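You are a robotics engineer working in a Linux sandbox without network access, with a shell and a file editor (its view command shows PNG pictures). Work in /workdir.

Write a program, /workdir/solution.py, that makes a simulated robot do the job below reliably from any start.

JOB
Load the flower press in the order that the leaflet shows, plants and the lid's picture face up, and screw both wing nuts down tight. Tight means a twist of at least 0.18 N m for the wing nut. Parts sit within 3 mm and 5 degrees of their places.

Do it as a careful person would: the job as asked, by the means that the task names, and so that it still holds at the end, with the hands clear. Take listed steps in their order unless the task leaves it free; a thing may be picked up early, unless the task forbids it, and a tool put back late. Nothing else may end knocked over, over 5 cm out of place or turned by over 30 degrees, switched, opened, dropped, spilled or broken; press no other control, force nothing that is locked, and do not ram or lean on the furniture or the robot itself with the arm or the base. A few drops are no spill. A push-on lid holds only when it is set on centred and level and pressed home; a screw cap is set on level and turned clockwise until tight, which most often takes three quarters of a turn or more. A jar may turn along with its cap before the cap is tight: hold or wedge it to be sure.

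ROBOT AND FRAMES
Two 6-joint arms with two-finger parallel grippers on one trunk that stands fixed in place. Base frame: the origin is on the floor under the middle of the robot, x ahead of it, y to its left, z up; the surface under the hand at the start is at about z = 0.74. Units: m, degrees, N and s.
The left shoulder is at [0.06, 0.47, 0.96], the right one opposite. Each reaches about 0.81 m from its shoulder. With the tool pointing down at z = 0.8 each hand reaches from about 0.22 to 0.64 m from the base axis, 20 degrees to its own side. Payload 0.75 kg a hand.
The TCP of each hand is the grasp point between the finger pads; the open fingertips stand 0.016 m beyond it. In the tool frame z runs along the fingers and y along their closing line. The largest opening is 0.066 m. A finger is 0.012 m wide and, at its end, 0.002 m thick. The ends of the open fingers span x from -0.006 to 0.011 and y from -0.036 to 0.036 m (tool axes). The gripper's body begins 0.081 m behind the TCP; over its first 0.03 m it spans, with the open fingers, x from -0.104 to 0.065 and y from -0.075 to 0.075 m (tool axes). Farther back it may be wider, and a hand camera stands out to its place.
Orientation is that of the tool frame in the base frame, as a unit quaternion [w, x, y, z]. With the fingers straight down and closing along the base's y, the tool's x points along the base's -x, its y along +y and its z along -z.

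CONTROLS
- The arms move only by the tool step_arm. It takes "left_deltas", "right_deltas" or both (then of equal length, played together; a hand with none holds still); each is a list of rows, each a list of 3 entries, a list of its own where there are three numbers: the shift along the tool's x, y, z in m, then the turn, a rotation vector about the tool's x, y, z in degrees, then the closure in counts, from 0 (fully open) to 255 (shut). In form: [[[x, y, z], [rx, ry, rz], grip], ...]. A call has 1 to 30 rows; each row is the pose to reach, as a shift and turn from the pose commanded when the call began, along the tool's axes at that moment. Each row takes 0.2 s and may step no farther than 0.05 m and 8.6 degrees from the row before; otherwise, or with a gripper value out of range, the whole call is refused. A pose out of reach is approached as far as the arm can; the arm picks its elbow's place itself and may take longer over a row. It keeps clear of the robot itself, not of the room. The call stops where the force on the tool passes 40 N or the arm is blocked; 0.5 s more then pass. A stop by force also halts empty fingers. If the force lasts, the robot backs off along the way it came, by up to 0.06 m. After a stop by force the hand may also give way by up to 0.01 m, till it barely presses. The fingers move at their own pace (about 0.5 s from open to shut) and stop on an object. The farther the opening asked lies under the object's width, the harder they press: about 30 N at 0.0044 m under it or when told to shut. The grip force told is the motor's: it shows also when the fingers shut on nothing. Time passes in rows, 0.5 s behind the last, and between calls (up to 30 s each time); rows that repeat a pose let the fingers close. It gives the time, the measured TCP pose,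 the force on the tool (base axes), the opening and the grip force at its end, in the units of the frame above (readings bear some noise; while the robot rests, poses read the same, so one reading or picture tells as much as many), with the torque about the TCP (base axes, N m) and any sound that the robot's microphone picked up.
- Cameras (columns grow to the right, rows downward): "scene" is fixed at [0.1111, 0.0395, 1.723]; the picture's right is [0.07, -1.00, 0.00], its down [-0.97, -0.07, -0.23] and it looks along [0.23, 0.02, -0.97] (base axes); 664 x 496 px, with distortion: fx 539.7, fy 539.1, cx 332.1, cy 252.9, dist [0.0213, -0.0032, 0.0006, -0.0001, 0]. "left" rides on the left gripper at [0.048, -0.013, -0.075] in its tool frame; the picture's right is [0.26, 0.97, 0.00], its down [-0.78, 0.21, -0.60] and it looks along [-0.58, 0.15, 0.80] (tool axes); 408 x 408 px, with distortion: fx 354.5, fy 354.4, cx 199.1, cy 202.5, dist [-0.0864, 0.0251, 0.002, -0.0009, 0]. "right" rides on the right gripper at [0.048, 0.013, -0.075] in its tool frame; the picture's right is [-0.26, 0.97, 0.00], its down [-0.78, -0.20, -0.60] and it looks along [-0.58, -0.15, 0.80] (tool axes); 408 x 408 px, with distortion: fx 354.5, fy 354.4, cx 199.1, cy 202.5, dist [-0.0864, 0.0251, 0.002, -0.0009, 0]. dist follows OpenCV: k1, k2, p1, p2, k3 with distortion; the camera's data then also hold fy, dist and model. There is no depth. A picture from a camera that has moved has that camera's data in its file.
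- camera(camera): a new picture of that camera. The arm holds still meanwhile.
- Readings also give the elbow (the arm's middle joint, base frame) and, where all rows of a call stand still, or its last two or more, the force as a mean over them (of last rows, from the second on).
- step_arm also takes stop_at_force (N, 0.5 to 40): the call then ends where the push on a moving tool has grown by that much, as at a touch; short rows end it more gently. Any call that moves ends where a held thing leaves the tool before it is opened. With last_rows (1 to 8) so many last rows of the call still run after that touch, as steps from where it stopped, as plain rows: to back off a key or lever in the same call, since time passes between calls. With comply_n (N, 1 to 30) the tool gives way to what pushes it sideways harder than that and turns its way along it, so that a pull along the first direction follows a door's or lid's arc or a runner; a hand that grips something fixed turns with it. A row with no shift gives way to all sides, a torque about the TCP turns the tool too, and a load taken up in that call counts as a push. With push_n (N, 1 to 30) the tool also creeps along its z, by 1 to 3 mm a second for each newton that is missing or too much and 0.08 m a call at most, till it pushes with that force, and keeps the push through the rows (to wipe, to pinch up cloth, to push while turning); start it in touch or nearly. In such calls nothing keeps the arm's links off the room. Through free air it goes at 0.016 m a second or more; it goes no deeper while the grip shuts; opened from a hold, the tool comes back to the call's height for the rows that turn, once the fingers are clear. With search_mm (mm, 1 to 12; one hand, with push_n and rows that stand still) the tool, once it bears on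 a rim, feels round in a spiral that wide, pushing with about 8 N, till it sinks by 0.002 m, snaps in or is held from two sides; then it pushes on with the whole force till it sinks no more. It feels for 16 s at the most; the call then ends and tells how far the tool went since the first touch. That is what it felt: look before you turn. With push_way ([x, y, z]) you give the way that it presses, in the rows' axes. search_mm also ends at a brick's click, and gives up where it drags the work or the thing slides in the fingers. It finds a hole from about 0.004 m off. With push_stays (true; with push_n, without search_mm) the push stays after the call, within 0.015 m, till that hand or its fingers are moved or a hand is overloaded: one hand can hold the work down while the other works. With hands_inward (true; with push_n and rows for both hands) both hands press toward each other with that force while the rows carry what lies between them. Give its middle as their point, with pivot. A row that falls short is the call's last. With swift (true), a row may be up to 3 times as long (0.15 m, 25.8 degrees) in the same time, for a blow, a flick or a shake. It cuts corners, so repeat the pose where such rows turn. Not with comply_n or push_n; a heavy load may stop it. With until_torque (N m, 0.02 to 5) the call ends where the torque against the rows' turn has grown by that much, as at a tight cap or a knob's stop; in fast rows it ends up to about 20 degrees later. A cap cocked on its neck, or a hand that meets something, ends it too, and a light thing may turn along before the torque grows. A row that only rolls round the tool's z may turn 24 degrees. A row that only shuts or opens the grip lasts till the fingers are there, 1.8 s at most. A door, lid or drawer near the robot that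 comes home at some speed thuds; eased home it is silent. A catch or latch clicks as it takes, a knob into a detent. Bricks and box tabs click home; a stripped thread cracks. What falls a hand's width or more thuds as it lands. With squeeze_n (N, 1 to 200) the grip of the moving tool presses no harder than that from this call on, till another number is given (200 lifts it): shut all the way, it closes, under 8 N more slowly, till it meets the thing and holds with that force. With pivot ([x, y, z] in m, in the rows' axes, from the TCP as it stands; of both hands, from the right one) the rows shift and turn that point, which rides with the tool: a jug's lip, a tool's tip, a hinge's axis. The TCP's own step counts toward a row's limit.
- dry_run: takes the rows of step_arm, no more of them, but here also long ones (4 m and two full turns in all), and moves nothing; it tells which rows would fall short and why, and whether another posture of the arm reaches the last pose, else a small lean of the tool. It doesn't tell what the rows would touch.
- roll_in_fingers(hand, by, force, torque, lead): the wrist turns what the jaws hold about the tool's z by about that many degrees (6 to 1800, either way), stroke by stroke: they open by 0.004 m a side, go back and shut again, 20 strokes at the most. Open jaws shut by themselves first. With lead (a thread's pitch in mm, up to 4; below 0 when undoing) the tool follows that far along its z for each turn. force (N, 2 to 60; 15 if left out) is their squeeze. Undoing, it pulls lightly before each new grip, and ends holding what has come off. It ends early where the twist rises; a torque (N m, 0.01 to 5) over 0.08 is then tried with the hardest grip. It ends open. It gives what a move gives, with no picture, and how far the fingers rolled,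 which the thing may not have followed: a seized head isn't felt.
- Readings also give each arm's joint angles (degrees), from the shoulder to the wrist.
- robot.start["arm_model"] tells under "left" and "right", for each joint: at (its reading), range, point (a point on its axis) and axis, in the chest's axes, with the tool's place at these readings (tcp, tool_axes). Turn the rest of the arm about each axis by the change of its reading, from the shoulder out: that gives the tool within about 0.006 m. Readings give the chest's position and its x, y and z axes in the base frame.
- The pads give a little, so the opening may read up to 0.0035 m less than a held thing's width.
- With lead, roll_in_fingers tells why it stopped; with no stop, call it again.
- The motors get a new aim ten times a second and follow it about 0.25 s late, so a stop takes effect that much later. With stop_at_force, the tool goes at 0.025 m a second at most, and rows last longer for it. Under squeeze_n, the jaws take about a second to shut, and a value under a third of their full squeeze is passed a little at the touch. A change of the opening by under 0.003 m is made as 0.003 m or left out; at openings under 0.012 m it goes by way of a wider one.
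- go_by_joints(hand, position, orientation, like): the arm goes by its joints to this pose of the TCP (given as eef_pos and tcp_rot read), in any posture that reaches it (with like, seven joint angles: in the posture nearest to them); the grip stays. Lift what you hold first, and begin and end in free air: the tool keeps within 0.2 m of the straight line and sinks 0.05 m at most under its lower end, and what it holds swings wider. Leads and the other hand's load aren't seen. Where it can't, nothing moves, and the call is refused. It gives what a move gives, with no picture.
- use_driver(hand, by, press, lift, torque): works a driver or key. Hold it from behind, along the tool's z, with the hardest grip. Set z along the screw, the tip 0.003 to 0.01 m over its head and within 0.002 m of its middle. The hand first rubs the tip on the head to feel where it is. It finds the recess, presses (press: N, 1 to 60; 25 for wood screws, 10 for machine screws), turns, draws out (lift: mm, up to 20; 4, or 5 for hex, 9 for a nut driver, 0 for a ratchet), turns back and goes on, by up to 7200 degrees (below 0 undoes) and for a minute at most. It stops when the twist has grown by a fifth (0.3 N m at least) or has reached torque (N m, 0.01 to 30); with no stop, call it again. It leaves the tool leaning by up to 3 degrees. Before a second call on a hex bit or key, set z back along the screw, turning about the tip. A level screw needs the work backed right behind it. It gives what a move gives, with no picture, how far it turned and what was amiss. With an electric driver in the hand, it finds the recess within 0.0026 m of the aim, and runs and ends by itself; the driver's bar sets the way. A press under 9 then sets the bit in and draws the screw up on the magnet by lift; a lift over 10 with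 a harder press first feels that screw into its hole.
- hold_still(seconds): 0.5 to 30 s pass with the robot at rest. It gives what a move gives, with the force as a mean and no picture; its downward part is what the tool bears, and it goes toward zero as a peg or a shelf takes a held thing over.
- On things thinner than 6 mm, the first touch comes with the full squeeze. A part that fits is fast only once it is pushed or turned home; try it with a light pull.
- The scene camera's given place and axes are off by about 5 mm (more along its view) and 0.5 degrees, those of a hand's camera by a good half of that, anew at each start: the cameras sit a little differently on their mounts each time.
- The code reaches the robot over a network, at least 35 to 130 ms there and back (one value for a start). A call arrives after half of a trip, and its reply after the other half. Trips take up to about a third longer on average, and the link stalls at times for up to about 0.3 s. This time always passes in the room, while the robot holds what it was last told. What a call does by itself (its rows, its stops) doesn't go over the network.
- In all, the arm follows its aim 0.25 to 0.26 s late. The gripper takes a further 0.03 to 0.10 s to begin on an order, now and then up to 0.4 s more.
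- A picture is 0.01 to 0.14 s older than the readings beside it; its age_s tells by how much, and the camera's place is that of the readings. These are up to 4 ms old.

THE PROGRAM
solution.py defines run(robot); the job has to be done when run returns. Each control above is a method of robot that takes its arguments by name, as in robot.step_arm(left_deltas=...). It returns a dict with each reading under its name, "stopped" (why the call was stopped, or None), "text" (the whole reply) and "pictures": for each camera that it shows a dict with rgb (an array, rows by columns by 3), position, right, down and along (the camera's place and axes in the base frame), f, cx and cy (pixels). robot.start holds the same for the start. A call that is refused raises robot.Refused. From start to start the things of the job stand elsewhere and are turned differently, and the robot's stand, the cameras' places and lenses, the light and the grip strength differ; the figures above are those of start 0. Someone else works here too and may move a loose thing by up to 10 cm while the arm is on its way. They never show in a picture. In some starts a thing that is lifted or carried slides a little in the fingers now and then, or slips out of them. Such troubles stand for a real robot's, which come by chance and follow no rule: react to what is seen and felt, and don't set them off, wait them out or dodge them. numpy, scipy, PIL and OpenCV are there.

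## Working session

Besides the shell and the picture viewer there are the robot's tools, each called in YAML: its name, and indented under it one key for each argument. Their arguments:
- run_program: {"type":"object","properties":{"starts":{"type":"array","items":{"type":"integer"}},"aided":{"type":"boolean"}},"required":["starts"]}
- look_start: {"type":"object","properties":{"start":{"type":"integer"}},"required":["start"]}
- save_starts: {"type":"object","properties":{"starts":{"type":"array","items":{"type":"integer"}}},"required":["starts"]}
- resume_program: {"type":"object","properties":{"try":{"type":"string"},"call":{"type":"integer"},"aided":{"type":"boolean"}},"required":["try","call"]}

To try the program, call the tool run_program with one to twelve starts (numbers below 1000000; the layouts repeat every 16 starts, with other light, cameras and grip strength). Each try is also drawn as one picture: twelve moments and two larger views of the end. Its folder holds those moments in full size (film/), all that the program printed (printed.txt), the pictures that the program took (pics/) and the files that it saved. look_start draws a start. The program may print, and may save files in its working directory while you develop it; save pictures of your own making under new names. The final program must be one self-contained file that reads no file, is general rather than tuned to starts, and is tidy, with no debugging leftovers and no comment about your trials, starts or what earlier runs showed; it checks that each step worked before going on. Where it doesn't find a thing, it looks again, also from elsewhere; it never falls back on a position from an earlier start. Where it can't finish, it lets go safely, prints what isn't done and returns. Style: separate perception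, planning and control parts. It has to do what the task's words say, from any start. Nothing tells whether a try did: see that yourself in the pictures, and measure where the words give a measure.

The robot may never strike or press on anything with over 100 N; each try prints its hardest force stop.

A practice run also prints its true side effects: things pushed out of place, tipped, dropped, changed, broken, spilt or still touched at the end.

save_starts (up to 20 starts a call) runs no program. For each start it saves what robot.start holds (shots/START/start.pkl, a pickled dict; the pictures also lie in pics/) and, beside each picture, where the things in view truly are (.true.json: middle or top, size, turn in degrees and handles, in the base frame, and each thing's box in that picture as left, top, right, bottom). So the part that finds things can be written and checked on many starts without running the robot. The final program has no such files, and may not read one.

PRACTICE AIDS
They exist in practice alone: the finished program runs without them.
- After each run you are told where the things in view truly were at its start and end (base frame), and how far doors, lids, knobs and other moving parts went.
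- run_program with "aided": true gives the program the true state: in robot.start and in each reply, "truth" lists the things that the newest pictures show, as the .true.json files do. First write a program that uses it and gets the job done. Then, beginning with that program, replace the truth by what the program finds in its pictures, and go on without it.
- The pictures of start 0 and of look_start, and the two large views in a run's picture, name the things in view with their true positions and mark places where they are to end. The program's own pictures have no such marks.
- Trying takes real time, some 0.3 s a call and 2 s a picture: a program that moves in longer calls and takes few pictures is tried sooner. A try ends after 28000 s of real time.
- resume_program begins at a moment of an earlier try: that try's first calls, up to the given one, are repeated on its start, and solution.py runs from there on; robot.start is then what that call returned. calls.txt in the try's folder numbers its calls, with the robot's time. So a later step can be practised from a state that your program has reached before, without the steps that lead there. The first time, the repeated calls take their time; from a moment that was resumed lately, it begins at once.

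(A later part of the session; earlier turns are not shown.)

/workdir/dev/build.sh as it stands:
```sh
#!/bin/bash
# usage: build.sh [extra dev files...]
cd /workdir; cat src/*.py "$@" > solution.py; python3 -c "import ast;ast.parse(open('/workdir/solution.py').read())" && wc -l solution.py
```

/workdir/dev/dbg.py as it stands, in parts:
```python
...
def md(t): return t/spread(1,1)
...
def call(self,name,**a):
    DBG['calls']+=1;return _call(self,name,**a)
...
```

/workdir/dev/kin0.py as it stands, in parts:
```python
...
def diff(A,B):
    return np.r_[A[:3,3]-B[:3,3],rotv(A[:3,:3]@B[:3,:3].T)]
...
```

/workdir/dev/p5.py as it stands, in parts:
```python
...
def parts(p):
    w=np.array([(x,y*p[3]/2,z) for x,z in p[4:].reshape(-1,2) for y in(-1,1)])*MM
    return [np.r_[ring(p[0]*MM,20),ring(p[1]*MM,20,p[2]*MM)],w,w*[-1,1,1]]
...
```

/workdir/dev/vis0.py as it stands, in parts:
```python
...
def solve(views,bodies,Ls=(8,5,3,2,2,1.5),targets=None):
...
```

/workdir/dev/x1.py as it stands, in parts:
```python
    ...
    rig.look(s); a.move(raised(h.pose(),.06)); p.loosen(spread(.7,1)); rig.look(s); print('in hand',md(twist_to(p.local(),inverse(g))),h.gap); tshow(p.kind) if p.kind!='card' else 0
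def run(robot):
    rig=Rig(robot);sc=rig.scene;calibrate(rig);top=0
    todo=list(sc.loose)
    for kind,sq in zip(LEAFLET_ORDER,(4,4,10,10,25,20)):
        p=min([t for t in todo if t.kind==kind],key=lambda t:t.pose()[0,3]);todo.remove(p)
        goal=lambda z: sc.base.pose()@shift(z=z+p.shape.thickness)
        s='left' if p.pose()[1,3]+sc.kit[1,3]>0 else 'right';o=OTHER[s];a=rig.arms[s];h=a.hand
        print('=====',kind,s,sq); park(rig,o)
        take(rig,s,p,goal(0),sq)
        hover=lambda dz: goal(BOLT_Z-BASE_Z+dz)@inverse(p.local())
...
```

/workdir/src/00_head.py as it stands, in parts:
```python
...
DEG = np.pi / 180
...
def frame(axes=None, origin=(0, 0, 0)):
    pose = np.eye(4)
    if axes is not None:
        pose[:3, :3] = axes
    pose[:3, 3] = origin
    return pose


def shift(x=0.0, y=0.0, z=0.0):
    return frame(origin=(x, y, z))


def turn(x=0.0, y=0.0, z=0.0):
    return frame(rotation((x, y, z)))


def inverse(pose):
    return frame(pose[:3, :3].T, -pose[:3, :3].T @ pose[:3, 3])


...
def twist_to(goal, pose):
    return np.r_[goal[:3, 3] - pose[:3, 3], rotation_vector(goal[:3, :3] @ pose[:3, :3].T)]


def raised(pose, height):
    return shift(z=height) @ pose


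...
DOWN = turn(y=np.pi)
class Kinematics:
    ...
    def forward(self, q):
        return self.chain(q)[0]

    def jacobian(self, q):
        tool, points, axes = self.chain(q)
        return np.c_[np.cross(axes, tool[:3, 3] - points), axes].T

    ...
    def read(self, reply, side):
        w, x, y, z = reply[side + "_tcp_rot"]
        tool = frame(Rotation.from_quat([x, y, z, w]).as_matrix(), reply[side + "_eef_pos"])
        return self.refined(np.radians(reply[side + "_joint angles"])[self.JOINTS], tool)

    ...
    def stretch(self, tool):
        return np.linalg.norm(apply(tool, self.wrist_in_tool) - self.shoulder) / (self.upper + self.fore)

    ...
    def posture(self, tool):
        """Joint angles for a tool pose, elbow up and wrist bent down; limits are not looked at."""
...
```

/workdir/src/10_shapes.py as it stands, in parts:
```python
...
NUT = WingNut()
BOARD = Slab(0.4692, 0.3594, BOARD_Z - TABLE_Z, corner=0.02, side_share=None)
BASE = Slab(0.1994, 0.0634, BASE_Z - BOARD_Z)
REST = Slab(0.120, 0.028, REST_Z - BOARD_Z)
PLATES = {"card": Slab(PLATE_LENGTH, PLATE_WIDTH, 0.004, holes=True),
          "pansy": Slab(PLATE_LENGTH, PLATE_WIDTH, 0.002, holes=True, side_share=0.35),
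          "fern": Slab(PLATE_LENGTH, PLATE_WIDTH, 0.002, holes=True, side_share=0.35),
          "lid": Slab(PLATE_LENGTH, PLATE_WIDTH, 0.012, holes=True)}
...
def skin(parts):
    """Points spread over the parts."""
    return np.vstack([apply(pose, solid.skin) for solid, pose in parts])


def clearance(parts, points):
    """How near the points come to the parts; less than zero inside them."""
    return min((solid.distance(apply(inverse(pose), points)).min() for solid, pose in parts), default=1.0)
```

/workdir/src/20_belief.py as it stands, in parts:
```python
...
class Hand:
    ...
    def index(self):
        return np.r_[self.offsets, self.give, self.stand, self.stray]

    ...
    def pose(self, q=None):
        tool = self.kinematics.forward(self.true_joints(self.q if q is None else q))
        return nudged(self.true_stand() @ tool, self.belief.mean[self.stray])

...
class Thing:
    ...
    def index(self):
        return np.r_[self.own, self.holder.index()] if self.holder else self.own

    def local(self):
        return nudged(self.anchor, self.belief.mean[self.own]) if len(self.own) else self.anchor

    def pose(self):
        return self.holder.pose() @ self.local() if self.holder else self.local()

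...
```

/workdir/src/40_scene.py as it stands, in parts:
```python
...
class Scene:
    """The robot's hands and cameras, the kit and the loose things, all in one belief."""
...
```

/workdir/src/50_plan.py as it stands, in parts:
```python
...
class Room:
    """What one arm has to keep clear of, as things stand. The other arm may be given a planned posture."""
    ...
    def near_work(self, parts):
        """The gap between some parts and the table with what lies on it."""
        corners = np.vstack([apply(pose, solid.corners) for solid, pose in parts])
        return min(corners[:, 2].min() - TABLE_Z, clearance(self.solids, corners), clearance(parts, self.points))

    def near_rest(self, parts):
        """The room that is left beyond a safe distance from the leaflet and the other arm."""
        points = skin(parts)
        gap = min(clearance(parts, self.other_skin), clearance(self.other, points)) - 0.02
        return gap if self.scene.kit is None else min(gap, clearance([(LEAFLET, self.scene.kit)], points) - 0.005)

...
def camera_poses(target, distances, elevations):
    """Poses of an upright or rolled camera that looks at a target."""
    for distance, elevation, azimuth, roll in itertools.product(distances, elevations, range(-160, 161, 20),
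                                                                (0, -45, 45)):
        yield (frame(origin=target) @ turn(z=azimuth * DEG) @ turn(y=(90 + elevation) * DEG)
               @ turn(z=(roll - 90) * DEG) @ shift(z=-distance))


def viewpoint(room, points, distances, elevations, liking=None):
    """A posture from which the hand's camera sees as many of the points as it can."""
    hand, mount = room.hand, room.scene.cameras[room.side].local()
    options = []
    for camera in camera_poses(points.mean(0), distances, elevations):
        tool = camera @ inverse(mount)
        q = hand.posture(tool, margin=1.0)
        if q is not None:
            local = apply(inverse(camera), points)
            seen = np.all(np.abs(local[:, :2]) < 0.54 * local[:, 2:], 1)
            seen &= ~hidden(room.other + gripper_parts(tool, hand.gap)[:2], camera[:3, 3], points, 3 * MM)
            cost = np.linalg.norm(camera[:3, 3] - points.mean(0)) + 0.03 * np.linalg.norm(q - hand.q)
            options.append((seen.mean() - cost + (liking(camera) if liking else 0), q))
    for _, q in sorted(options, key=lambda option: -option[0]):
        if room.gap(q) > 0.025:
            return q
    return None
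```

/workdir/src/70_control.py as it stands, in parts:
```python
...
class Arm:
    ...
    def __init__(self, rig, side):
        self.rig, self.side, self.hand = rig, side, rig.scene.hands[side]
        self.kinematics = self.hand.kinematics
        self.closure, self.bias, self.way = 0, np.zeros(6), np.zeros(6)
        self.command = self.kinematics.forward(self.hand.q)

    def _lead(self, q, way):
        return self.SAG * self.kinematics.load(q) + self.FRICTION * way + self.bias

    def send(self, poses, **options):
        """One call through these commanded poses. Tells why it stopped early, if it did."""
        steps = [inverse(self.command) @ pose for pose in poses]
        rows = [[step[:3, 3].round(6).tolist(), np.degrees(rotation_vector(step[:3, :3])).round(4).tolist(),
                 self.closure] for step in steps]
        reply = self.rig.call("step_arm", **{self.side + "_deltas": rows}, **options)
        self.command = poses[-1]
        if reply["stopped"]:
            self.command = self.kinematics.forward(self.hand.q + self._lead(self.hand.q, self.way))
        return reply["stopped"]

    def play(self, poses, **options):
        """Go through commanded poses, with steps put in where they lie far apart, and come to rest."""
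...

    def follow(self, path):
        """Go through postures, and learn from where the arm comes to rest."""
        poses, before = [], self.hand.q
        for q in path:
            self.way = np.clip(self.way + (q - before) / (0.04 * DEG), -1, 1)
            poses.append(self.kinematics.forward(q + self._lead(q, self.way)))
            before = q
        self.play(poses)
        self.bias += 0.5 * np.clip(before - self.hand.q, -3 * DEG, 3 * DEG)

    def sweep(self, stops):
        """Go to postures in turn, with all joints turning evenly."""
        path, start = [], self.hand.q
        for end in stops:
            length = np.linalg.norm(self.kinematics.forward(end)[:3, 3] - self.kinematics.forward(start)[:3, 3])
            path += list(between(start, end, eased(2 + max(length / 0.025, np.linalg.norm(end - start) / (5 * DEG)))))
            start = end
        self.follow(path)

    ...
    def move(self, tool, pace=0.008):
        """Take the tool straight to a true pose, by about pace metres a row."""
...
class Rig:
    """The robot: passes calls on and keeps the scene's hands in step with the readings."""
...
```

run_program:
  starts: [3]
  aided: true

```text
start 3: the program crashed; ended at 70 s after 30 calls; force stops 0; side effects: fp card0 is still touched; picture: runs/012_start3/film.png
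truly, at the start (base frame, m): flower press base middle [0.455, 0.105, 0.769], turned -90.0 degrees; corrugated card middle [0.28, 0.22, 0.757], turned -89.0 degrees; pansy blotter middle [0.28, -0.01, 0.756], turned -91.0 degrees; corrugated card middle [0.368, 0.22, 0.757], turned -91.0 degrees; fern blotter middle [0.368, -0.01, 0.756], turned -89.0 degrees; corrugated card middle [0.54, 0.22, 0.757], turned -89.0 degrees; flower press lid middle [0.54, -0.01, 0.761], turned -91.0 degrees; wing nut middle [0.36, 0.347, 0.747], turned 72.0 degrees; wing nut middle [0.452, -0.123, 0.753], turned 6.0 degrees; flower press board middle [0.405, 0.105, 0.747], turned -90.0 degrees; flower press leaflet middle [0.69, 0.105, 0.873], turned -90.0 degrees
truly, at the end (base frame, m): flower press base middle [0.455, 0.105, 0.769], turned -90.0 degrees; corrugated card middle [0.455, 0.104, 0.815], turned -90.0 degrees; pansy blotter middle [0.28, -0.01, 0.756], turned -91.0 degrees; corrugated card middle [0.368, 0.22, 0.757], turned -91.0 degrees; fern blotter middle [0.368, -0.01, 0.756], turned -89.0 degrees; corrugated card middle [0.54, 0.22, 0.757], turned -89.0 degrees; flower press lid middle [0.54, -0.01, 0.761], turned -91.0 degrees; wing nut middle [0.36, 0.347, 0.747], turned 72.0 degrees; wing nut middle [0.452, -0.123, 0.753], turned 6.0 degrees; flower press board middle [0.405, 0.105, 0.747], turned -90.0 degrees; flower press leaflet middle [0.69, 0.105, 0.873], turned -90.0 degrees
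   pic 1 scene call 4 0.96 918 | base 128/128 card 118/118 card 118/118 card 118/118 pansy 118/118 fern 118/118 lid 118/118
   pic 2 left call 7 0.98 874 | base 127/128 card 116/116 card 136/136 card 55/55 pansy 120/120 fern 142/142 lid 121/121
   pic 3 left call 9 0.97 601 | base 128/128 card 78/78 card 51/51 pansy 62/62 fern 124/124 lid 125/126
   pic 4 right call 14 0.98 912 | base 125/128 card 139/142 card 140/142 card 101/101 pansy 123/123 fern 133/133 lid 81/81
   pic 5 right call 16 0.97 610 | base 127/128 card 64/64 card 120/120 card 126/126 fern 78/78 lid 52/52
===== card left 4
grip cost 2.3160620250391784
   pic 6 left call 21 0.98 407 | base 24/24 card 86/86 card 53/53 pansy 124/124 fern 100/100
   pic 7 left call 23 0.98 255 | card 89/89 card 26/26 pansy 67/67 fern 55/55
grasp err [-0.16  0.23  0.15  0.15  0.13 -0.06]
   pic 8 left call 25 0.98 167 | card 92/92 card 20/20 pansy 37/37 fern 7/7
grasp err [-0.2   0.23  0.45  0.17  0.2  -0.06]
gap 0.0558 4.6
   pic 9 left call 27 0.97 142 | card 82/82 card 13/14 pansy 36/36 fern 7/7
   pic 10 left call 29 0.92 255 | base 11/11 card 67/82 card 8/8 pansy 70/70 fern 83/83
in hand [-0.92  0.62  0.07 -0.1  -0.17 -0.03] 0.0558
Traceback (most recent call last):
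  File "solution.py", line 1192, in run
    rig.arms[o].travel(viewpoint(Room(sc,o),apply(goal(.03),np.r_[p.shape.points,BASE.points-[0,0,.03]]),(.24,.3),(40,55)))
    ~~~~~~~~~~~~~~~~~~^^^^^^^^^^^^^^^^^^^^^^^^^^^^^^^^^^^^^^^^^^^^^^^^^^^^^^^^^^^^^^^^^^^^^^^^^^^^^^^^^^^^^^^^^^^^^^^^^^^^^
  File "solution.py", line 1053, in travel
    self.sweep(Room(self.rig.scene, self.side).route(goal))
               ~~~~~~~~~~~~~~~~~~~~~~~~~~~~~~~~~~~~~^^^^^^
  File "solution.py", line 944, in route
    if self.straight(start, goal) > margin:
       ~~~~~~~~~~~~~^^^^^^^^^^^^^
  File "solution.py", line 937, in straight
    count = int(np.abs(end - start).max() / (4 * DEG)) + 3
                       ~~~~^~~~~~~
TypeError: unsupported operand type(s) for -: 'NoneType' and 'float'
```

```bash
cd /workdir; cat >> dev/dbg.py <<'EOF'
class _P(pickle.Pickler):
    def persistent_id(self,o):
        for k,v in _SH.items():
            if o is v: return k
        if isinstance(o,type) and globals().get(o.__name__) is o and o.__module__==Scene.__module__: return o.__name__
_SH=dict(NUT=NUT,BASE=BASE,BOARD=BOARD,REST=REST,**{'PLATES["%s"]'%k:v for k,v in PLATES.items()})
def dump(o,name):
    with open(name+'.pkl','wb') as f: _P(f).dump(o)
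def guarded(fn):
    def run(robot):
        rig=Rig(robot)
        try: fn(rig)
        except Exception:
            import traceback;print(traceback.format_exc()[-900:]);dump(rig.scene,'scene')
    return run
EOF
cat >> dev/env.py <<'EOF'
class _U(pickle.Unpickler):
    def persistent_load(self,k): return eval(k,globals())
def load(p): return _U(open(p,'rb')).load()
EOF
sed -i 's/^def run(robot):/@guarded\ndef run(rig):/; s/    rig=Rig(robot);sc=rig.scene;calibrate/    sc=rig.scene;calibrate/' dev/x1.py; dev/build.sh dev/dbg.py dev/x1.py
```

```text
1228 solution.py
```

run_program:
  starts: [3]
  aided: true

```text
start 3: the program ran to its end; ended at 70 s after 30 calls; force stops 0; side effects: fp card0 is still touched; picture: runs/013_start3/film.png
truly, at the start (base frame, m): flower press base middle [0.455, 0.105, 0.769], turned -90.0 degrees; corrugated card middle [0.28, 0.22, 0.757], turned -89.0 degrees; pansy blotter middle [0.28, -0.01, 0.756], turned -91.0 degrees; corrugated card middle [0.368, 0.22, 0.757], turned -91.0 degrees; fern blotter middle [0.368, -0.01, 0.756], turned -89.0 degrees; corrugated card middle [0.54, 0.22, 0.757], turned -89.0 degrees; flower press lid middle [0.54, -0.01, 0.761], turned -91.0 degrees; wing nut middle [0.36, 0.347, 0.747], turned 72.0 degrees; wing nut middle [0.452, -0.123, 0.753], turned 6.0 degrees; flower press board middle [0.405, 0.105, 0.747], turned -90.0 degrees; flower press leaflet middle [0.69, 0.105, 0.873], turned -90.0 degrees
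truly, at the end (base frame, m): flower press base middle [0.455, 0.105, 0.769], turned -90.0 degrees; corrugated card middle [0.455, 0.104, 0.815], turned -90.0 degrees; pansy blotter middle [0.28, -0.01, 0.756], turned -91.0 degrees; corrugated card middle [0.368, 0.22, 0.757], turned -91.0 degrees; fern blotter middle [0.368, -0.01, 0.756], turned -89.0 degrees; corrugated card middle [0.54, 0.22, 0.757], turned -89.0 degrees; flower press lid middle [0.54, -0.01, 0.761], turned -91.0 degrees; wing nut middle [0.36, 0.347, 0.747], turned 72.0 degrees; wing nut middle [0.452, -0.123, 0.753], turned 6.0 degrees; flower press board middle [0.405, 0.105, 0.747], turned -90.0 degrees; flower press leaflet middle [0.69, 0.105, 0.873], turned -90.0 degrees
   pic 1 scene call 4 0.97 919 | base 128/128 card 118/118 card 118/118 card 118/118 pansy 118/118 fern 118/118 lid 118/118
   pic 2 left call 7 0.98 870 | base 126/128 card 116/116 card 136/136 card 56/56 pansy 117/117 fern 142/142 lid 121/122
   pic 3 left call 9 0.97 601 | base 128/128 card 78/78 card 51/51 pansy 62/62 fern 124/124 lid 124/125
   pic 4 right call 14 0.97 901 | base 124/128 card 139/142 card 141/142 card 101/102 pansy 121/121 fern 131/131 lid 76/83
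   pic 5 right call 16 0.97 614 | base 126/128 card 62/62 card 124/124 card 127/127 fern 78/78 lid 51/51
===== card left 4
grip cost 2.314277848202604
   pic 6 left call 21 0.97 380 | base 25/25 card 88/88 card 49/49 pansy 107/107 fern 94/94
   pic 7 left call 23 0.98 266 | card 89/89 card 31/31 pansy 69/69 fern 57/57
grasp err [ 0.18 -0.49  0.02  0.06 -0.26 -0.16]
   pic 8 left call 25 0.98 170 | card 91/91 card 20/20 pansy 37/37 fern 11/11
grasp err [ 0.14 -0.61  0.21  0.   -0.23 -0.16]
gap 0.0558 4.2
   pic 9 left call 27 0.97 134 | card 82/82 card 13/13 pansy 35/35
   pic 10 left call 29 0.94 251 | base 11/11 card 71/82 card 10/10 pansy 61/61 fern 80/80
in hand [-0.97  0.64 -0.96 -0.21 -0.46 -0.05] 0.0558
Traceback (most recent call last):
  File "solution.py", line 1161, in run
    try: fn(rig)
         ~~^^^^^
  File "solution.py", line 1208, in run
    rig.arms[o].travel(viewpoint(Room(sc,o),apply(goal(.03),np.r_[p.shape.points,BASE.points-[0,0,.03]]),(.24,.3),(40,55)))
    ~~~~~~~~~~~~~~~~~~^^^^^^^^^^^^^^^^^^^^^^^^^^^^^^^^^^^^^^^^^^^^^^^^^^^^^^^^^^^^^^^^^^^^^^^^^^^^^^^^^^^^^^^^^^^^^^^^^^^^^
  File "solution.py", line 1053, in travel
    self.sweep(Room(self.rig.scene, self.side).route(goal))
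               ~~~~~~~~~~~~~~~~~~~~~~~~~~~~~~~~~~~~~^^^^^^
  File "solution.py", line 944, in route
    if self.straight(start, goal) > margin:
       ~~~~~~~~~~~~~^^^^^^^^^^^^^
  File "solution.py", line 937, in straight
    count = int(np.abs(end - start).max() / (4 * DEG)) + 3
                       ~~~~^~~~~~~
TypeError: unsupported operand type(s) for -: 'NoneType' and 'float'
```

```bash
cd /workdir/dev; cat > /tmp/a.py <<'EOF'
import sys;sys.path.insert(0,'/workdir/dev')
from env import *
sc=load(sorted(glob.glob('/workdir/runs/*/scene.pkl'))[-1]);r=Room(sc,'right');h=r.hand
print(sc.hands['left'].pose())
n=0
for c in camera_poses(sc.kit[:3,3]+[0,0,.02],(.24,.3),(40,55)):
    q=h.posture(c@inverse(sc.cameras['right'].local()),1.)
    if q is not None:
        n+=1
        if n%4==0: print(c[:3,3],q/DEG,r.near_work(h.parts(q)),r.near_rest(h.parts(q)),clearance(h.parts(q),r.other_skin),clearance(r.other,skin(h.parts(q))))
EOF
python3 /tmp/a.py
```

```text
[[-0.    1.   -0.    0.45]
 [ 1.    0.    0.01  0.1 ]
 [ 0.01 -0.   -1.    0.83]
 [ 0.    0.    0.    1.  ]]
[ 0.31 -0.01  0.93] [  77.24   47.06   87.27 -105.22   60.35  -26.17] 0.023450651543861792 -0.008660648851666182 0.011339351148333818 0.015438084131204663
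[0.32 0.1  0.97] [  75.07   46.51   71.73  -86.68   39.77 -115.23] 0.05496154675547392 -0.03307546220860885 -0.0046777482418857 -0.013075462208608848
[ 0.39 -0.01  0.97] [45.8  37.63 89.18 92.59 36.02 20.94] 0.07348398802998486 -0.03853460587594333 -0.007651108737299905 -0.018534605875943327
[ 0.48 -0.03  0.97] [37.1  50.72 67.62 81.18 56.52 53.67] 0.05014101191948704 -0.02335199362641938 -0.0033519936264193796 -0.0014046078871306628
[0.24 0.03 0.97] [  84.64   44.08   90.24 -109.53   67.1   -57.68] 0.04400133956470441 0.024413493717701937 0.05585563294593744 0.04441349371770194
[ 0.42 -0.12  0.97] [31.45 41.41 89.25 87.74 68.97  3.26] 0.052033850223933295 -0.0046379978635899145 0.015362002136410086 0.0179878918890628
[ 0.57 -0.09  0.97] [28.54 53.62 64.4  87.31 62.29 83.7 ] 0.042021911458911196 -0.0015225459546211705 0.01847745404537883 0.019669545426369804
[0.29 0.05 1.02] [  70.71   27.61   96.2  -112.02   19.46 -100.66] 0.08595037230380707 -0.0033160347956797086 0.016683965204320292 0.021001323656182555
[ 0.37 -0.04  1.02] [  66.35   24.9   101.02 -105.59   28.69  -48.04] 0.08616997812099883 -0.00882469634829039 0.011175303651709611 0.012896360103558949
[ 0.48 -0.06  1.02] [40.85 30.73 90.8  92.12 27.13 81.51] 0.08628778011120129 -0.028629550320806368 -0.001165579121694793 -0.008629550320806367
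```

```bash
cd /workdir; ls src dev | tr '\n' ' '; sed -i 's/if room.gap(q) > 0.025:/if room.gap(q) > 0.018:/' src/50_plan.py; sed -i 's/(.24,.3),(40,55)/(.24,.29,.34,.4),(35,45,58)/' dev/x1.py; dev/build.sh dev/dbg.py dev/x1.py
```

```text
dev: build.sh collect.py ctl0.py ctl1.py dbg.py e1.py e2.py e3.py env.py kin0.py lib0.py mont.py p1.py p2.py p3.py p4.py p5.py p6.py t1.py t2.py t3.py t4.py t5.py t5b.py t6.py tab.py tab2.py vis0.py x1.py  src: 00_head.py 10_shapes.py 20_belief.py 30_find.py 40_scene.py 50_plan.py 70_control.py 1228 solution.py
```

run_program:
  starts: [3]
  aided: true

```text
start 3: the program ran to its end; ended at 339 s after 196 calls; force stops 0; side effects: fp pansy is still touched; fp card1 is still touched; picture: runs/014_start3/film.png
truly, at the start (base frame, m): flower press base middle [0.455, 0.105, 0.769], turned -90.0 degrees; corrugated card middle [0.28, 0.22, 0.757], turned -89.0 degrees; pansy blotter middle [0.28, -0.01, 0.756], turned -91.0 degrees; corrugated card middle [0.368, 0.22, 0.757], turned -91.0 degrees; fern blotter middle [0.368, -0.01, 0.756], turned -89.0 degrees; corrugated card middle [0.54, 0.22, 0.757], turned -89.0 degrees; flower press lid middle [0.54, -0.01, 0.761], turned -91.0 degrees; wing nut middle [0.36, 0.347, 0.747], turned 72.0 degrees; wing nut middle [0.452, -0.123, 0.753], turned 6.0 degrees; flower press board middle [0.405, 0.105, 0.747], turned -90.0 degrees; flower press leaflet middle [0.69, 0.105, 0.873], turned -90.0 degrees
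truly, at the end (base frame, m): flower press base middle [0.454, 0.106, 0.769], turned -90.0 degrees; corrugated card middle [0.454, 0.105, 0.76], turned -90.0 degrees; pansy blotter middle [0.455, 0.105, 0.763], turned -90.0 degrees; corrugated card middle [0.454, 0.105, 0.786], turned -90.0 degrees; fern blotter middle [0.368, -0.01, 0.756], turned -89.0 degrees; corrugated card middle [0.54, 0.22, 0.757], turned -89.0 degrees; flower press lid middle [0.54, -0.01, 0.761], turned -91.0 degrees; wing nut middle [0.452, -0.123, 0.753], turned 6.0 degrees; flower press board middle [0.405, 0.105, 0.747], turned -90.0 degrees; flower press leaflet middle [0.69, 0.105, 0.873], turned -90.0 degrees
/67 pansy 105/142 fern 70/70 lid 62/64
   pic 44 left call 153 0.92 183 | card 77/82 fern 18/18 lid 75/82
   pic 45 right call 156 0.81 469 | base 32/74 card 103/126 card 66/67 pansy 105/142 fern 68/68 lid 61/66
   pic 46 left call 157 0.75 132 | base 8/18 card 63/82 lid 44/54
  seen [ 0.31  6.36 15.31  0.3   6.62 17.12]
    ilc [0.35 1.26 6.31 0.35 1.49 6.7 ]
    ilc [-0.45 -0.32  3.24 -0.45  0.02  3.27]
    ilc [-1.36 -1.06  3.71 -1.36 -1.05  3.1 ]
    ilc [-0.37  0.72  4.2  -0.37  0.95  3.61]
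    ilc [-0.51  1.39  0.1  -0.52  0.2   0.36]
   pic 47 right call 168 0.78 446 | base 28/64 card 101/126 card 91/93 pansy 42/86 fern 68/68 lid 84/105
   pic 48 left call 169 0.96 168 | card 82/82 fern 12/12 lid 60/62
  seen [-0.41  0.97  0.27 -0.42 -0.11  0.62]
    ilc [-0.24 -1.89  2.14 -0.24 -1.48  1.78]
    ilc [ 0.56 -0.19  6.04  0.56 -0.09  5.88]
    ilc [0.7  1.19 3.33 0.7  1.7  4.11]
    ilc [-0.83 -0.34  2.88 -0.84 -1.13  2.61]
    ilc [0.16 0.93 7.79 0.16 1.59 7.67]
   pic 49 right call 180 0.71 410 | base 16/71 card 97/127 card 91/93 pansy 26/93 fern 68/68 lid 80/91
   pic 50 left call 181 0.77 148 | card 53/82 card 8/8 fern 8/11 lid 71/79
  seen [0.2  0.92 7.5  0.2  1.6  7.76]
    ilc [0.7  0.13 5.08 0.7  0.64 5.61]
    ilc [-0.41  0.12  2.9  -0.41 -0.47  3.39]
    ilc [0.58 0.67 6.67 0.58 0.22 6.58]
    ilc [-1.05  0.36  3.81 -1.05  1.15  3.39]
    ilc [0.57 0.68 3.83 0.57 0.02 4.17]
    down [0.67 0.63 1.02 0.67 0.08 1.37]
    down [1.08 0.79 0.02 1.08 0.34 0.61] [-1.8, 2.7, 10.0]
   pic 51 right call 194 0.75 433 | base 31/64 card 99/126 card 92/97 pansy 32/87 fern 68/68 lid 79/103
   pic 52 left call 195 0.94 168 | card 80/82 fern 12/12 lid 62/65
  seen [1.11 0.69 0.57 1.11 0.36 0.66]
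Traceback (most recent call last):
  File "solution.py", line 1161, in run
    try: fn(rig)
         ~~^^^^^
  File "solution.py", line 1224, in run
    if dz<0: a.slide(np.array([0,0,dz]),.003)
             ~~~~~~~^^^^^^^^^^^^^^^^^^^^^^^^^
  File "solution.py", line 1074, in slide
    self.play([nudged(self.command, step * share) for share in eased(1 + np.linalg.norm(offset) / pace)], **options)
    ~~~~~~~~~^^^^^^^^^^^^^^^^^^^^^^^^^^^^^^^^^^^^^^^^^^^^^^^^^^^^^^^^^^^^^^^^^^^^^^^^^^^^^^^^^^^^^^^^^^^^^^^^^^^^^^^
  File "solution.py", line 1031, in play
    raise Trouble("the %s arm was stopped: %s" % (self.side, stopped))
<run_path>.Trouble: the left arm was stopped: stopped in row 7 (left hand): the held thing left the tool; the commanded pose is now the measured one
```

```bash
cd /workdir/runs/014_start3; grep -v "pic " printed.txt | head -90; ls *.jpg | wc -l
```

```text
===== card left 4
grip cost 2.3218838201112795
grasp err [ 0.23 -0.33 -0.12  0.13 -0.06 -0.01]
grasp err [ 0.14 -0.19  0.13  0.16 -0.   -0.04]
gap 0.0558 4.5
in hand [-0.08  0.62  0.15 -0.17 -0.03 -0.21] 0.0558
  seen [-1.42  4.5   5.25 -1.42  4.44  6.05]
    ilc [-0.73  0.31  3.64 -0.73  0.3   3.72]
    ilc [0.45 0.04 2.09 0.45 0.05 2.54]
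    ilc [-0.6  -1.88  2.54 -0.6  -1.89  1.58]
    ilc [-0.94  0.83  2.57 -0.94  0.97  2.48]
    ilc [-0.32 -1.07  3.02 -0.32 -0.78  2.78]
  seen [-0.35 -1.08  3.12 -0.35 -0.86  2.99]
    ilc [0.29 1.17 6.26 0.29 1.17 6.49]
    ilc [0.2  0.35 5.91 0.2  0.39 6.17]
    ilc [0.61 0.27 4.27 0.61 0.28 4.86]
    ilc [-0.28 -0.23  4.01 -0.28 -0.18  4.26]
  seen [-0.36 -0.22  3.95 -0.36 -0.23  4.31]
    down [ 0.16 -0.64 -0.42  0.16 -0.62 -0.12]
    down [ 0.56 -0.43 -6.23  0.56 -0.42 -5.93] [0.1, -1.2, 0.7]
  seen [ 0.6  -0.55 -6.26  0.6  -0.37 -6.  ]
    down [  1.01  -0.52 -26.85   1.01  -0.37 -26.44] [0.7, -0.6, 1.0]
   TRUE card [455. 104. 760.] -90.0 0 [0.758, 0.762]
   TRUE card [368. 220. 757.] -91.0 0 [0.755, 0.759]
   TRUE card [540. 220. 757.] -89.0 0 [0.755, 0.759]
   TRUE flower press base [455. 105. 769.] -90.0 0 [0.746, 0.792]
===== pansy left 4
grip cost 1.567778597201539
grasp err [-0.53  1.27 -0.5   0.38  0.15  0.06]
grasp err [-0.44  1.25 -0.35  0.41  0.17  0.1 ]
gap 0.0558 3.1
in hand [-1.54  0.61 -0.48 -0.16 -0.31  0.1 ] 0.0558
   TRUE pansy [280.  -9. 814.] -91.0 0 [0.813, 0.816]
  seen [-2.15  4.14  3.9  -2.16  4.33  5.34]
    ilc [-0.94 -1.75  3.78 -0.94 -1.24  3.16]
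    ilc [-0.55  0.09  2.83 -0.55 -0.78  1.87]
    ilc [0.61 0.68 1.81 0.6  1.32 2.02]
    ilc [-0.3   0.9   4.13 -0.3   0.17  4.24]
    ilc [-0.29  0.1   4.7  -0.29  0.79  4.86]
  seen [-0.42  0.02  4.97 -0.42  0.76  5.16]
    ilc [-0.1   0.73  5.87 -0.1   0.11  6.17]
    ilc [ 1.86 -0.15  5.13  1.86  0.62  5.93]
    ilc [-2.7  -0.11  2.73 -2.7  -0.31  1.77]
    ilc [ 2.13 -0.37  3.2   2.13 -0.56  3.26]
    ilc [-0.51  1.    3.75 -0.51  0.75  3.66]
  seen [-0.54  0.74  3.94 -0.54  0.62  3.81]
    ilc [-0.95 -0.66  2.66 -0.95 -0.76  2.19]
    ilc [0.07 0.31 4.09 0.07 0.11 4.31]
    ilc [-0.53  0.2   4.43 -0.53  0.07  4.47]
    ilc [1.11 0.81 5.16 1.11 0.72 5.79]
    ilc [ 0.9  -0.16  4.61  0.9   0.51  4.87]
    down [1.02 0.06 2.32 1.02 0.74 3.03]
    down [ 0.81 -0.2  -4.01  0.81  0.39 -3.51] [0.9, -0.1, -0.1]
  seen [ 1.07 -0.39 -3.97  1.07  0.24 -3.79]
    down [  1.76   0.16 -23.04   1.76   0.76 -22.93] [1.5, 0.7, 1.1]
   TRUE pansy [455. 103. 763.] -90.0 0 [0.762, 0.764]
   TRUE flower press base [455. 104. 769.] -90.0 0 [0.746, 0.792]
===== card left 10
grip cost 2.9471558370184203
grasp err [ 0.09  0.59  0.26 -0.13 -0.02 -0.2 ]
grasp err [ 0.09  0.64  0.13 -0.11 -0.04 -0.2 ]
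gap 0.0554 8.5
in hand [-0.55  0.61 -1.13 -0.21 -0.37 -0.05] 0.0554
  seen [ 0.31  6.36 15.31  0.3   6.62 17.12]
    ilc [0.35 1.26 6.31 0.35 1.49 6.7 ]
    ilc [-0.45 -0.32  3.24 -0.45  0.02  3.27]
    ilc [-1.36 -1.06  3.71 -1.36 -1.05  3.1 ]
    ilc [-0.37  0.72  4.2  -0.37  0.95  3.61]
    ilc [-0.51  1.39  0.1  -0.52  0.2   0.36]
  seen [-0.41  0.97  0.27 -0.42 -0.11  0.62]
    ilc [-0.24 -1.89  2.14 -0.24 -1.48  1.78]
    ilc [ 0.56 -0.19  6.04  0.56 -0.09  5.88]
    ilc [0.7  1.19 3.33 0.7  1.7  4.11]
    ilc [-0.83 -0.34  2.88 -0.84 -1.13  2.61]
    ilc [0.16 0.93 7.79 0.16 1.59 7.67]
  seen [0.2  0.92 7.5  0.2  1.6  7.76]
    ilc [0.7  0.13 5.08 0.7  0.64 5.61]
    ilc [-0.41  0.12  2.9  -0.41 -0.47  3.39]
    ilc [0.58 0.67 6.67 0.58 0.22 6.58]
    ilc [-1.05  0.36  3.81 -1.05  1.15  3.39]
    ilc [0.57 0.68 3.83 0.57 0.02 4.17]
    down [0.67 0.63 1.02 0.67 0.08 1.37]
    down [1.08 0.79 0.02 1.08 0.34 0.61] [-1.8, 2.7, 10.0]
  seen [1.11 0.69 0.57 1.11 0.36 0.66]
Traceback (most recent call last):
  File "solution.py", line 1161, in run
    try: fn(rig)
         ~~^^^^^
  File "solution.py", line 1224, in run
    if dz<0: a.slide(np.array([0,0,dz]),.003)
52
```

```bash
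cd /workdir; cat > dev/x2.py <<'EOF'

@guarded
def run(rig):
    a=rig.arms['left'];h=a.hand;k=a.kinematics;R=rig.robot
    T=shift(.45,.12,.86)@turn(z=-np.pi/2)@DOWN
    a.sweep([k.posture(T)])
    def st(rows): rig.call('step_arm',left_deltas=[[list(map(float,p)),list(map(float,r)),0] for p,r in rows])
    Z=(0,0,0);up=np.array([.005,.005,-.015])
    def down(): st([(-up*f,Z) for f in (.15,.5,.85,1,1)])
    def A(): st([(up*f,Z) for f in (.3,.7,1,1)]);down()
    def B(): st([(up*f,(0,0,.001)) for f in (.3,.7,1,1)]);down()
    def C(): st([(up*f,(0,0,r)) for f,r in ((.3,.3),(.7,.3),(1,0),(1,0))]);down()
    def D():
        G=T@frame(origin=up);x,y,z,w=Rotation.from_matrix(G[:3,:3]).as_quat()
        rig.call('go_by_joints',hand='left',position=G[:3,3].tolist(),orientation=[w,x,y,z]);down()
    sg=[1]
    def E(): sg[0]*=-1;st([(up*f,(0,0,.05*sg[0])) for f in (.3,.7,1,1)]);down()
    def F(): st([(up*f,Z) for f in (.3,.7,1,1)]+[(up*(1-f),Z) for f in (.15,.5,.85,1,1)])
    def G(): sg[0]*=-1;st([(up*f,(0,0,2*sg[0])) for f in (.3,.7,1,1)]);down()
    for name,fn in (('A',A),('B',B),('A',A),('C',C),('D',D),('E',E),('F',F),('G',G)):
        E_=[];Q=[]
        for i in range(10):
            fn();E_.append(md(twist_to(k.forward(h.q),T)));Q.append(h.q/DEG)
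        E_=np.array(E_);Q=np.array(Q)
        print(name,'sd',E_.std(0),'dsd',np.diff(E_,axis=0).std(0)/2**.5,'q',Q.std(0),'\n    x',E_[:,0],'\n    z',E_[:,2])
EOF
dev/build.sh dev/dbg.py dev/x2.py
```

```text
1189 solution.py
```

run_program:
  starts: [3]
  aided: true

```text
start 3: the program ran to its end; ended at 227 s after 151 calls; force stops 0; side effects: none; picture: runs/015_start3/film.png
truly, at the start (base frame, m): flower press base middle [0.455, 0.105, 0.769], turned -90.0 degrees; corrugated card middle [0.28, 0.22, 0.757], turned -89.0 degrees; pansy blotter middle [0.28, -0.01, 0.756], turned -91.0 degrees; corrugated card middle [0.368, 0.22, 0.757], turned -91.0 degrees; fern blotter middle [0.368, -0.01, 0.756], turned -89.0 degrees; corrugated card middle [0.54, 0.22, 0.757], turned -89.0 degrees; flower press lid middle [0.54, -0.01, 0.761], turned -91.0 degrees; wing nut middle [0.36, 0.347, 0.747], turned 72.0 degrees; wing nut middle [0.452, -0.123, 0.753], turned 6.0 degrees; flower press board middle [0.405, 0.105, 0.747], turned -90.0 degrees; flower press leaflet middle [0.69, 0.105, 0.873], turned -90.0 degrees
truly, at the end (base frame, m): flower press base middle [0.455, 0.105, 0.769], turned -90.0 degrees; corrugated card middle [0.28, 0.22, 0.757], turned -89.0 degrees; pansy blotter middle [0.28, -0.01, 0.756], turned -91.0 degrees; corrugated card middle [0.368, 0.22, 0.757], turned -91.0 degrees; fern blotter middle [0.368, -0.01, 0.756], turned -89.0 degrees; corrugated card middle [0.54, 0.22, 0.757], turned -89.0 degrees; flower press lid middle [0.54, -0.01, 0.761], turned -91.0 degrees; wing nut middle [0.36, 0.347, 0.747], turned 72.0 degrees; wing nut middle [0.452, -0.123, 0.753], turned 6.0 degrees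; flower press board middle [0.405, 0.105, 0.747], turned -90.0 degrees; flower press leaflet middle [0.69, 0.105, 0.873], turned -90.0 degrees
A sd [0.34 0.54 0.66 0.06 0.07 0.01] dsd [0.23 0.41 0.6  0.05 0.05 0.01] q [0.05 0.09 0.14 0.02 0.1  0.06] 
    x [8.22 8.11 7.91 7.39 8.02 7.8  7.61 7.51 7.11 7.4 ] 
    z [15.   15.   14.5  14.6  15.6  13.6  13.81 14.1  13.4  14.2 ]
B sd [0.43 0.44 0.85 0.06 0.06 0.02] dsd [0.52 0.31 0.92 0.05 0.05 0.02] q [0.03 0.02 0.19 0.01 0.12 0.03] 
    x [7.51 7.81 8.11 8.5  7.01 8.22 7.4  7.4  7.72 7.5 ] 
    z [13.8  14.8  14.9  15.5  13.4  14.9  12.9  13.   14.6  13.81]
A sd [0.37 0.38 0.62 0.06 0.07 0.02] dsd [0.41 0.45 0.71 0.06 0.07 0.02] q [0.03 0.02 0.11 0.02 0.07 0.03] 
    x [7.3  7.71 7.4  6.39 7.52 7.61 7.63 7.01 7.31 7.31] 
    z [12.91 13.81 14.2  12.2  14.1  14.1  14.2  13.71 13.5  14.  ]
C sd [0.39 0.39 1.06 0.05 0.05 0.01] dsd [0.39 0.33 1.01 0.04 0.05 0.01] q [0.02 0.02 0.21 0.02 0.15 0.04] 
    x [6.99 7.81 8.4  7.31 7.41 7.7  8.1  7.71 8.   7.7 ] 
    z [12.   14.2  15.69 13.5  13.3  13.9  15.   14.5  15.5  13.51]
D sd [0.44 0.26 0.64 0.08 0.08 0.02] dsd [0.48 0.28 0.63 0.07 0.06 0.02] q [0.03 0.06 0.12 0.03 0.08 0.04] 
    x [ 0.89  1.29 -0.2   0.59  0.1   0.2   0.9   1.02  0.6   0.91] 
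    z [-4.79 -5.2  -7.1  -5.7  -6.59 -6.2  -5.89 -5.49 -5.79 -5.4 ]
E sd [0.51 0.32 0.64 0.04 0.04 0.03] dsd [0.57 0.35 0.58 0.05 0.04 0.04] q [0.05 0.03 0.16 0.02 0.13 0.05] 
    x [ 0.9  -0.09  0.8  -0.69  0.11  0.1  -0.58  0.2   0.61  0.49] 
    z [-5.9  -6.89 -6.09 -7.39 -6.7  -6.6  -7.3  -6.1  -5.9  -5.29]
F sd [0.36 0.29 0.62 0.04 0.04 0.04] dsd [0.32 0.23 0.55 0.04 0.03 0.05] q [0.03 0.02 0.13 0.01 0.09 0.05] 
    x [ 0.79  0.99  0.    0.12 -0.09  0.51 -0.01  0.19  0.31 -0.1 ] 
    z [-5.29 -5.79 -6.8  -6.9  -6.7  -5.3  -6.7  -6.3  -6.49 -7.09]
G sd [0.43 0.27 0.55 0.08 0.1  0.99] dsd [0.46 0.37 0.59 0.09 0.14 1.39] q [0.03 0.04 0.15 0.06 0.18 0.99] 
    x [0.22 0.19 1.02 0.21 1.21 0.4  1.01 0.51 1.12 1.31] 
    z [-5.2  -6.69 -5.3  -6.39 -6.1  -5.8  -5.1  -5.49 -5.4  -5.  ]
```

```bash
cd /workdir; python3 - <<'EOF'
p='/workdir/src/70_control.py';s=open(p).read()
s=s.replace('''        self.closure, self.bias, self.way = 0, np.zeros(6), np.zeros(6)
''','''        self.closure, self.bias, self.friction = 0, np.zeros(6), self.FRICTION
''')
s=s.replace('''self.FRICTION * way + self.bias''','''self.friction * way + self.bias''')
s=s.replace('''            self.command = self.kinematics.forward(self.hand.q + self._lead(self.hand.q, self.way))
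''','''            self.command, self.bias = self.kinematics.forward(self.hand.q), np.zeros(6)
''')
a=s.index('    def follow(');b=s.index('    def sweep(')
s=s[:a]+'''    def follow(self, path, learn=True):
        """Go through postures, and learn from where the arm comes to rest.

        A joint that has to turn is led by its friction; one that has not is left slack, so that it sticks.
        """
        poses, before, way = [], self.hand.q, np.zeros(6)
        for q in path:
            way = np.clip(way + (q - before) / (0.02 * DEG), -1, 1)
            poses.append(self.kinematics.forward(q + self._lead(q, way)))
            before = q
        self.play(poses)
        if learn:
            short = np.clip(before - self.hand.q, -3 * DEG, 3 * DEG)
            self.bias = self.bias + np.where(np.abs(short) > self.FRICTION, 0.8, 0.45) * short
            self.friction = np.clip(self.friction + 0.2 * way * np.clip(short, -self.FRICTION, self.FRICTION),
                                    0.4 * self.FRICTION, 2 * self.FRICTION)

'''+s[b:]
open(p,'w').write(s)
EOF
cat > dev/x2.py <<'EOF'

@guarded
def run(rig):
    a=rig.arms['left'];h=a.hand;k=a.kinematics;rng=np.random.default_rng(1)
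    for i in range(10):
        T=shift(rng.uniform(.42,.5),rng.uniform(.06,.16),.81)@turn(x=-rng.uniform(0,.3))@turn(z=rng.choice([-1,1])*np.pi/2)@DOWN
        if h.posture(raised(T,.05)) is None: continue
        a.sweep([h.posture(raised(T,.05))]);a.move(raised(T,.012));a.move(raised(T,.004))
        print('stretch %.2f'%k.stretch(T),'coarse',md(twist_to(h.pose(),T))[[0,1,2,5]],'fr',a.friction/DEG,'bias',a.bias/DEG)
        S=[1,3,4,5];rows=[0,1,2,5];out=[]
        for it in range(7):
            J=k.jacobian(h.q)[np.ix_(rows,S)];d=np.zeros(6);d[S]=np.linalg.solve(J,twist_to(T,h.pose())[rows])
            w=d*[0,0,0,1,1,1];out.append(w[3:]/DEG)
            w[np.abs(w)<np.array([1,1,1,.05,.05,.08])*DEG]=0
            if not w.any(): break
            a.follow([h.q+w])
        print('    ',' '.join(str(o) for o in out))
        q0=h.q;a.follow([h.q+d*[0,f,0,0,0,0] for f in (.3,.7,1)]);print('     end',md(twist_to(h.pose(),T))[[0,1,2,5]],(h.q-q0)/DEG)
        a.move(raised(T,.05))
EOF
dev/build.sh dev/dbg.py dev/x2.py
```

```text
1190 solution.py
```

run_program:
  starts: [3]
  aided: true

```text
start 3: the program ran to its end; ended at 164 s after 113 calls; force stops 0; side effects: none; picture: runs/016_start3/film.png
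truly, at the start (base frame, m): flower press base middle [0.455, 0.105, 0.769], turned -90.0 degrees; corrugated card middle [0.28, 0.22, 0.757], turned -89.0 degrees; pansy blotter middle [0.28, -0.01, 0.756], turned -91.0 degrees; corrugated card middle [0.368, 0.22, 0.757], turned -91.0 degrees; fern blotter middle [0.368, -0.01, 0.756], turned -89.0 degrees; corrugated card middle [0.54, 0.22, 0.757], turned -89.0 degrees; flower press lid middle [0.54, -0.01, 0.761], turned -91.0 degrees; wing nut middle [0.36, 0.347, 0.747], turned 72.0 degrees; wing nut middle [0.452, -0.123, 0.753], turned 6.0 degrees; flower press board middle [0.405, 0.105, 0.747], turned -90.0 degrees; flower press leaflet middle [0.69, 0.105, 0.873], turned -90.0 degrees
truly, at the end (base frame, m): flower press base middle [0.455, 0.105, 0.769], turned -90.0 degrees; corrugated card middle [0.28, 0.22, 0.757], turned -89.0 degrees; pansy blotter middle [0.28, -0.01, 0.756], turned -91.0 degrees; corrugated card middle [0.368, 0.22, 0.757], turned -91.0 degrees; fern blotter middle [0.368, -0.01, 0.756], turned -89.0 degrees; corrugated card middle [0.54, 0.22, 0.757], turned -89.0 degrees; flower press lid middle [0.54, -0.01, 0.761], turned -91.0 degrees; wing nut middle [0.36, 0.347, 0.747], turned 72.0 degrees; wing nut middle [0.452, -0.123, 0.753], turned 6.0 degrees; flower press board middle [0.405, 0.105, 0.747], turned -90.0 degrees; flower press leaflet middle [0.69, 0.105, 0.873], turned -90.0 degrees
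 -0.24  0.14]
     [-0.19 -0.37  0.4 ] [ 0.01 -0.47 -0.01] [0.13 0.54 0.04] [0.12 0.03 0.06] [0.1  0.01 0.07] [ 0.12 -0.01  0.04] [-0.11 -0.2  -0.14]
     end [ 0.56 -0.66  2.1   0.05] [ 0.01 -0.01  0.13  0.01 -0.47  0.  ]
stretch 0.86 coarse [-0.14  0.02  3.71  0.09] fr [0.29 0.8  0.57 0.12 0.17 0.22] bias [-0.06  0.59  1.04  0.26 -0.52 -0.25]
     [ 0.02 -0.33 -0.17] [-0.17  0.19  0.33] [-0.31  0.23  0.28] [ 0.28  0.12 -0.31] [-0.17 -0.19  0.18] [ 0.01 -0.28 -0.17] [ 0.21  0.27 -0.14]
     end [-0.25 -0.27 -0.    0.17] [ 0.02  0.42 -0.02  0.07  0.2  -0.02]
stretch 0.87 coarse [0.14 0.04 4.7  0.02] fr [0.28 0.8  0.49 0.13 0.17 0.16] bias [-0.1   0.58  1.06  0.15 -0.46 -0.05]
     [ 0.05 -0.35 -0.05] [-0.01 -0.02 -0.02]
     end [ 1.63 -0.75  0.3   0.04] [-0.04  0.44 -0.05 -0.07 -0.43 -0.01]
stretch 0.84 coarse [0.44 0.46 4.   0.04] fr [0.28 0.76 0.47 0.1  0.16 0.17] bias [-0.05  0.61  0.91  0.14 -0.22 -0.07]
     [ 0.28 -0.31 -0.23] [ 0.2  -0.06 -0.18] [-0.29 -0.08  0.01] [ 0.34  0.33 -0.14] [-0.53 -0.03  0.68] [ 0.21 -0.26 -0.2 ] [ 0.29 -0.01 -0.33]
     end [-0.18 -0.73  1.5  -0.37] [ 0.01  0.25  0.   -0.15  0.05 -0.04]
stretch 0.81 coarse [-0.34  0.89  3.41 -0.05] fr [0.24 0.73 0.43 0.12 0.14 0.26] bias [ 0.02  0.58  0.88  0.22 -0.62 -0.17]
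     [ 0.33 -0.52 -0.26] [-0.26  0.06  0.21] [-0.14  0.17 -0.06] [-0.1   0.15  0.03] [ 0.54 -0.35 -0.35] [-0.18  0.14  0.1 ] [-0.1   0.07  0.09]
     end [ 1.26 -1.31  1.9   0.06] [ 0.02  0.28 -0.    0.03 -0.29  0.01]
stretch 0.89 coarse [-0.77  0.28  3.8   0.01] fr [0.24 0.69 0.53 0.13 0.24 0.23] bias [ 0.    0.59  1.3  -0.1  -0.64  0.01]
     [-0.07 -0.52 -0.02] [ 0.31  0.25 -0.14] [ 0.08  0.12 -0.16] [-0.2  -0.3   0.17] [-0.18  0.04  0.03] [-0.12  0.07  0.1 ] [ 0.2  -0.27  0.13]
     end [ 0.22 -0.13 -0.09  0.13] [-0.01  0.24 -0.03  0.14 -0.   -0.04]
stretch 0.78 coarse [ 0.45 -0.59  5.1  -0.19] fr [0.25 0.7  0.55 0.07 0.24 0.12] bias [-0.02  0.73  0.73 -0.26 -0.37  0.34]
     [-0.04 -0.24  0.19] [ 0.14  0.4  -0.27] [ 0.12 -0.41 -0.32] [-0.1  -0.07  0.33] [0.02 0.76 0.08] [ 0.05 -0.69  0.03] [-0.07  0.5  -0.1 ]
     end [-0.26 -0.19  0.71  0.14] [-0.01  0.63 -0.05  0.09  0.19 -0.04]
stretch 0.84 coarse [-1.08 -0.38  4.2  -0.33] fr [0.27 0.76 0.5  0.07 0.16 0.17] bias [-0.06  0.74  0.75 -0.04 -0.24  0.04]
     [-0.26 -0.55  0.37] [0.09 0.13 0.02] [-0.22 -0.27  0.04] [0.11 0.29 0.09] [-0.16  0.07 -0.08] [-0.14  0.09 -0.12] [ 0.1  -0.21 -0.  ]
     end [ 2.12 -0.27  0.6  -0.06] [ 0.02  0.48  0.01 -0.21 -0.25 -0.  ]
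```

```bash
cd /workdir; cat > dev/x2.py <<'EOF'

@guarded
def run(rig):
    a=rig.arms['left'];h=a.hand;k=a.kinematics
    T=shift(.45,.12,.86)@turn(z=-np.pi/2)@DOWN
    a.sweep([k.posture(T)])
    def st(rows): rig.call('step_arm',left_deltas=[[list(map(float,p)),list(map(float,r)),0] for p,r in rows])
    Z=np.zeros(3);LOG={}
    X=np.array([1.,0,0]);Zz=np.array([0,0,1.])
    tests=[('t.02',lambda s:[(X*s*2e-5,Z)]),('t.3',lambda s:[(X*s*3e-4,Z)]),('t1',lambda s:[(X*s*1e-3,Z)]),('t1h',lambda s:[(X*s*1e-3,Z)]*5),
      ('r.02',lambda s:[(Z,Zz*s*.02)]),('r.2',lambda s:[(Z,Zz*s*.2)]),('r.2h',lambda s:[(Z,Zz*s*.2)]*5),('r2',lambda s:[(Z,Zz*s*2)]),('r2h',lambda s:[(Z,Zz*s*2)]*5),
      ('r2back',lambda s:[(Z,Zz*s*2),(Z,Z)]),('hold',lambda s:[(Z,Z)]*2),('t5',lambda s:[(X*s*5e-3,Z)]),('t5slow',lambda s:[(X*s*5e-3*f/8,Z) for f in range(1,9)])]
    for name,fn in tests:
        Q=[]
        for i in range(16): st(fn(1 if i%2 else -1));Q.append(h.q/DEG)
        Q=np.array(Q);LOG[name]=Q
        print('%6s'%name,'sd',np.sqrt((Q[2::2].var(0,ddof=1)+Q[3::2].var(0,ddof=1))/2),'swing',Q[3::2].mean(0)-Q[2::2].mean(0),'mean',Q.mean(0)-k.posture(T)/DEG)
    pickle.dump(LOG,open('L.pkl','wb'))
EOF
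dev/build.sh dev/dbg.py dev/x2.py
```

```text
1189 solution.py
```

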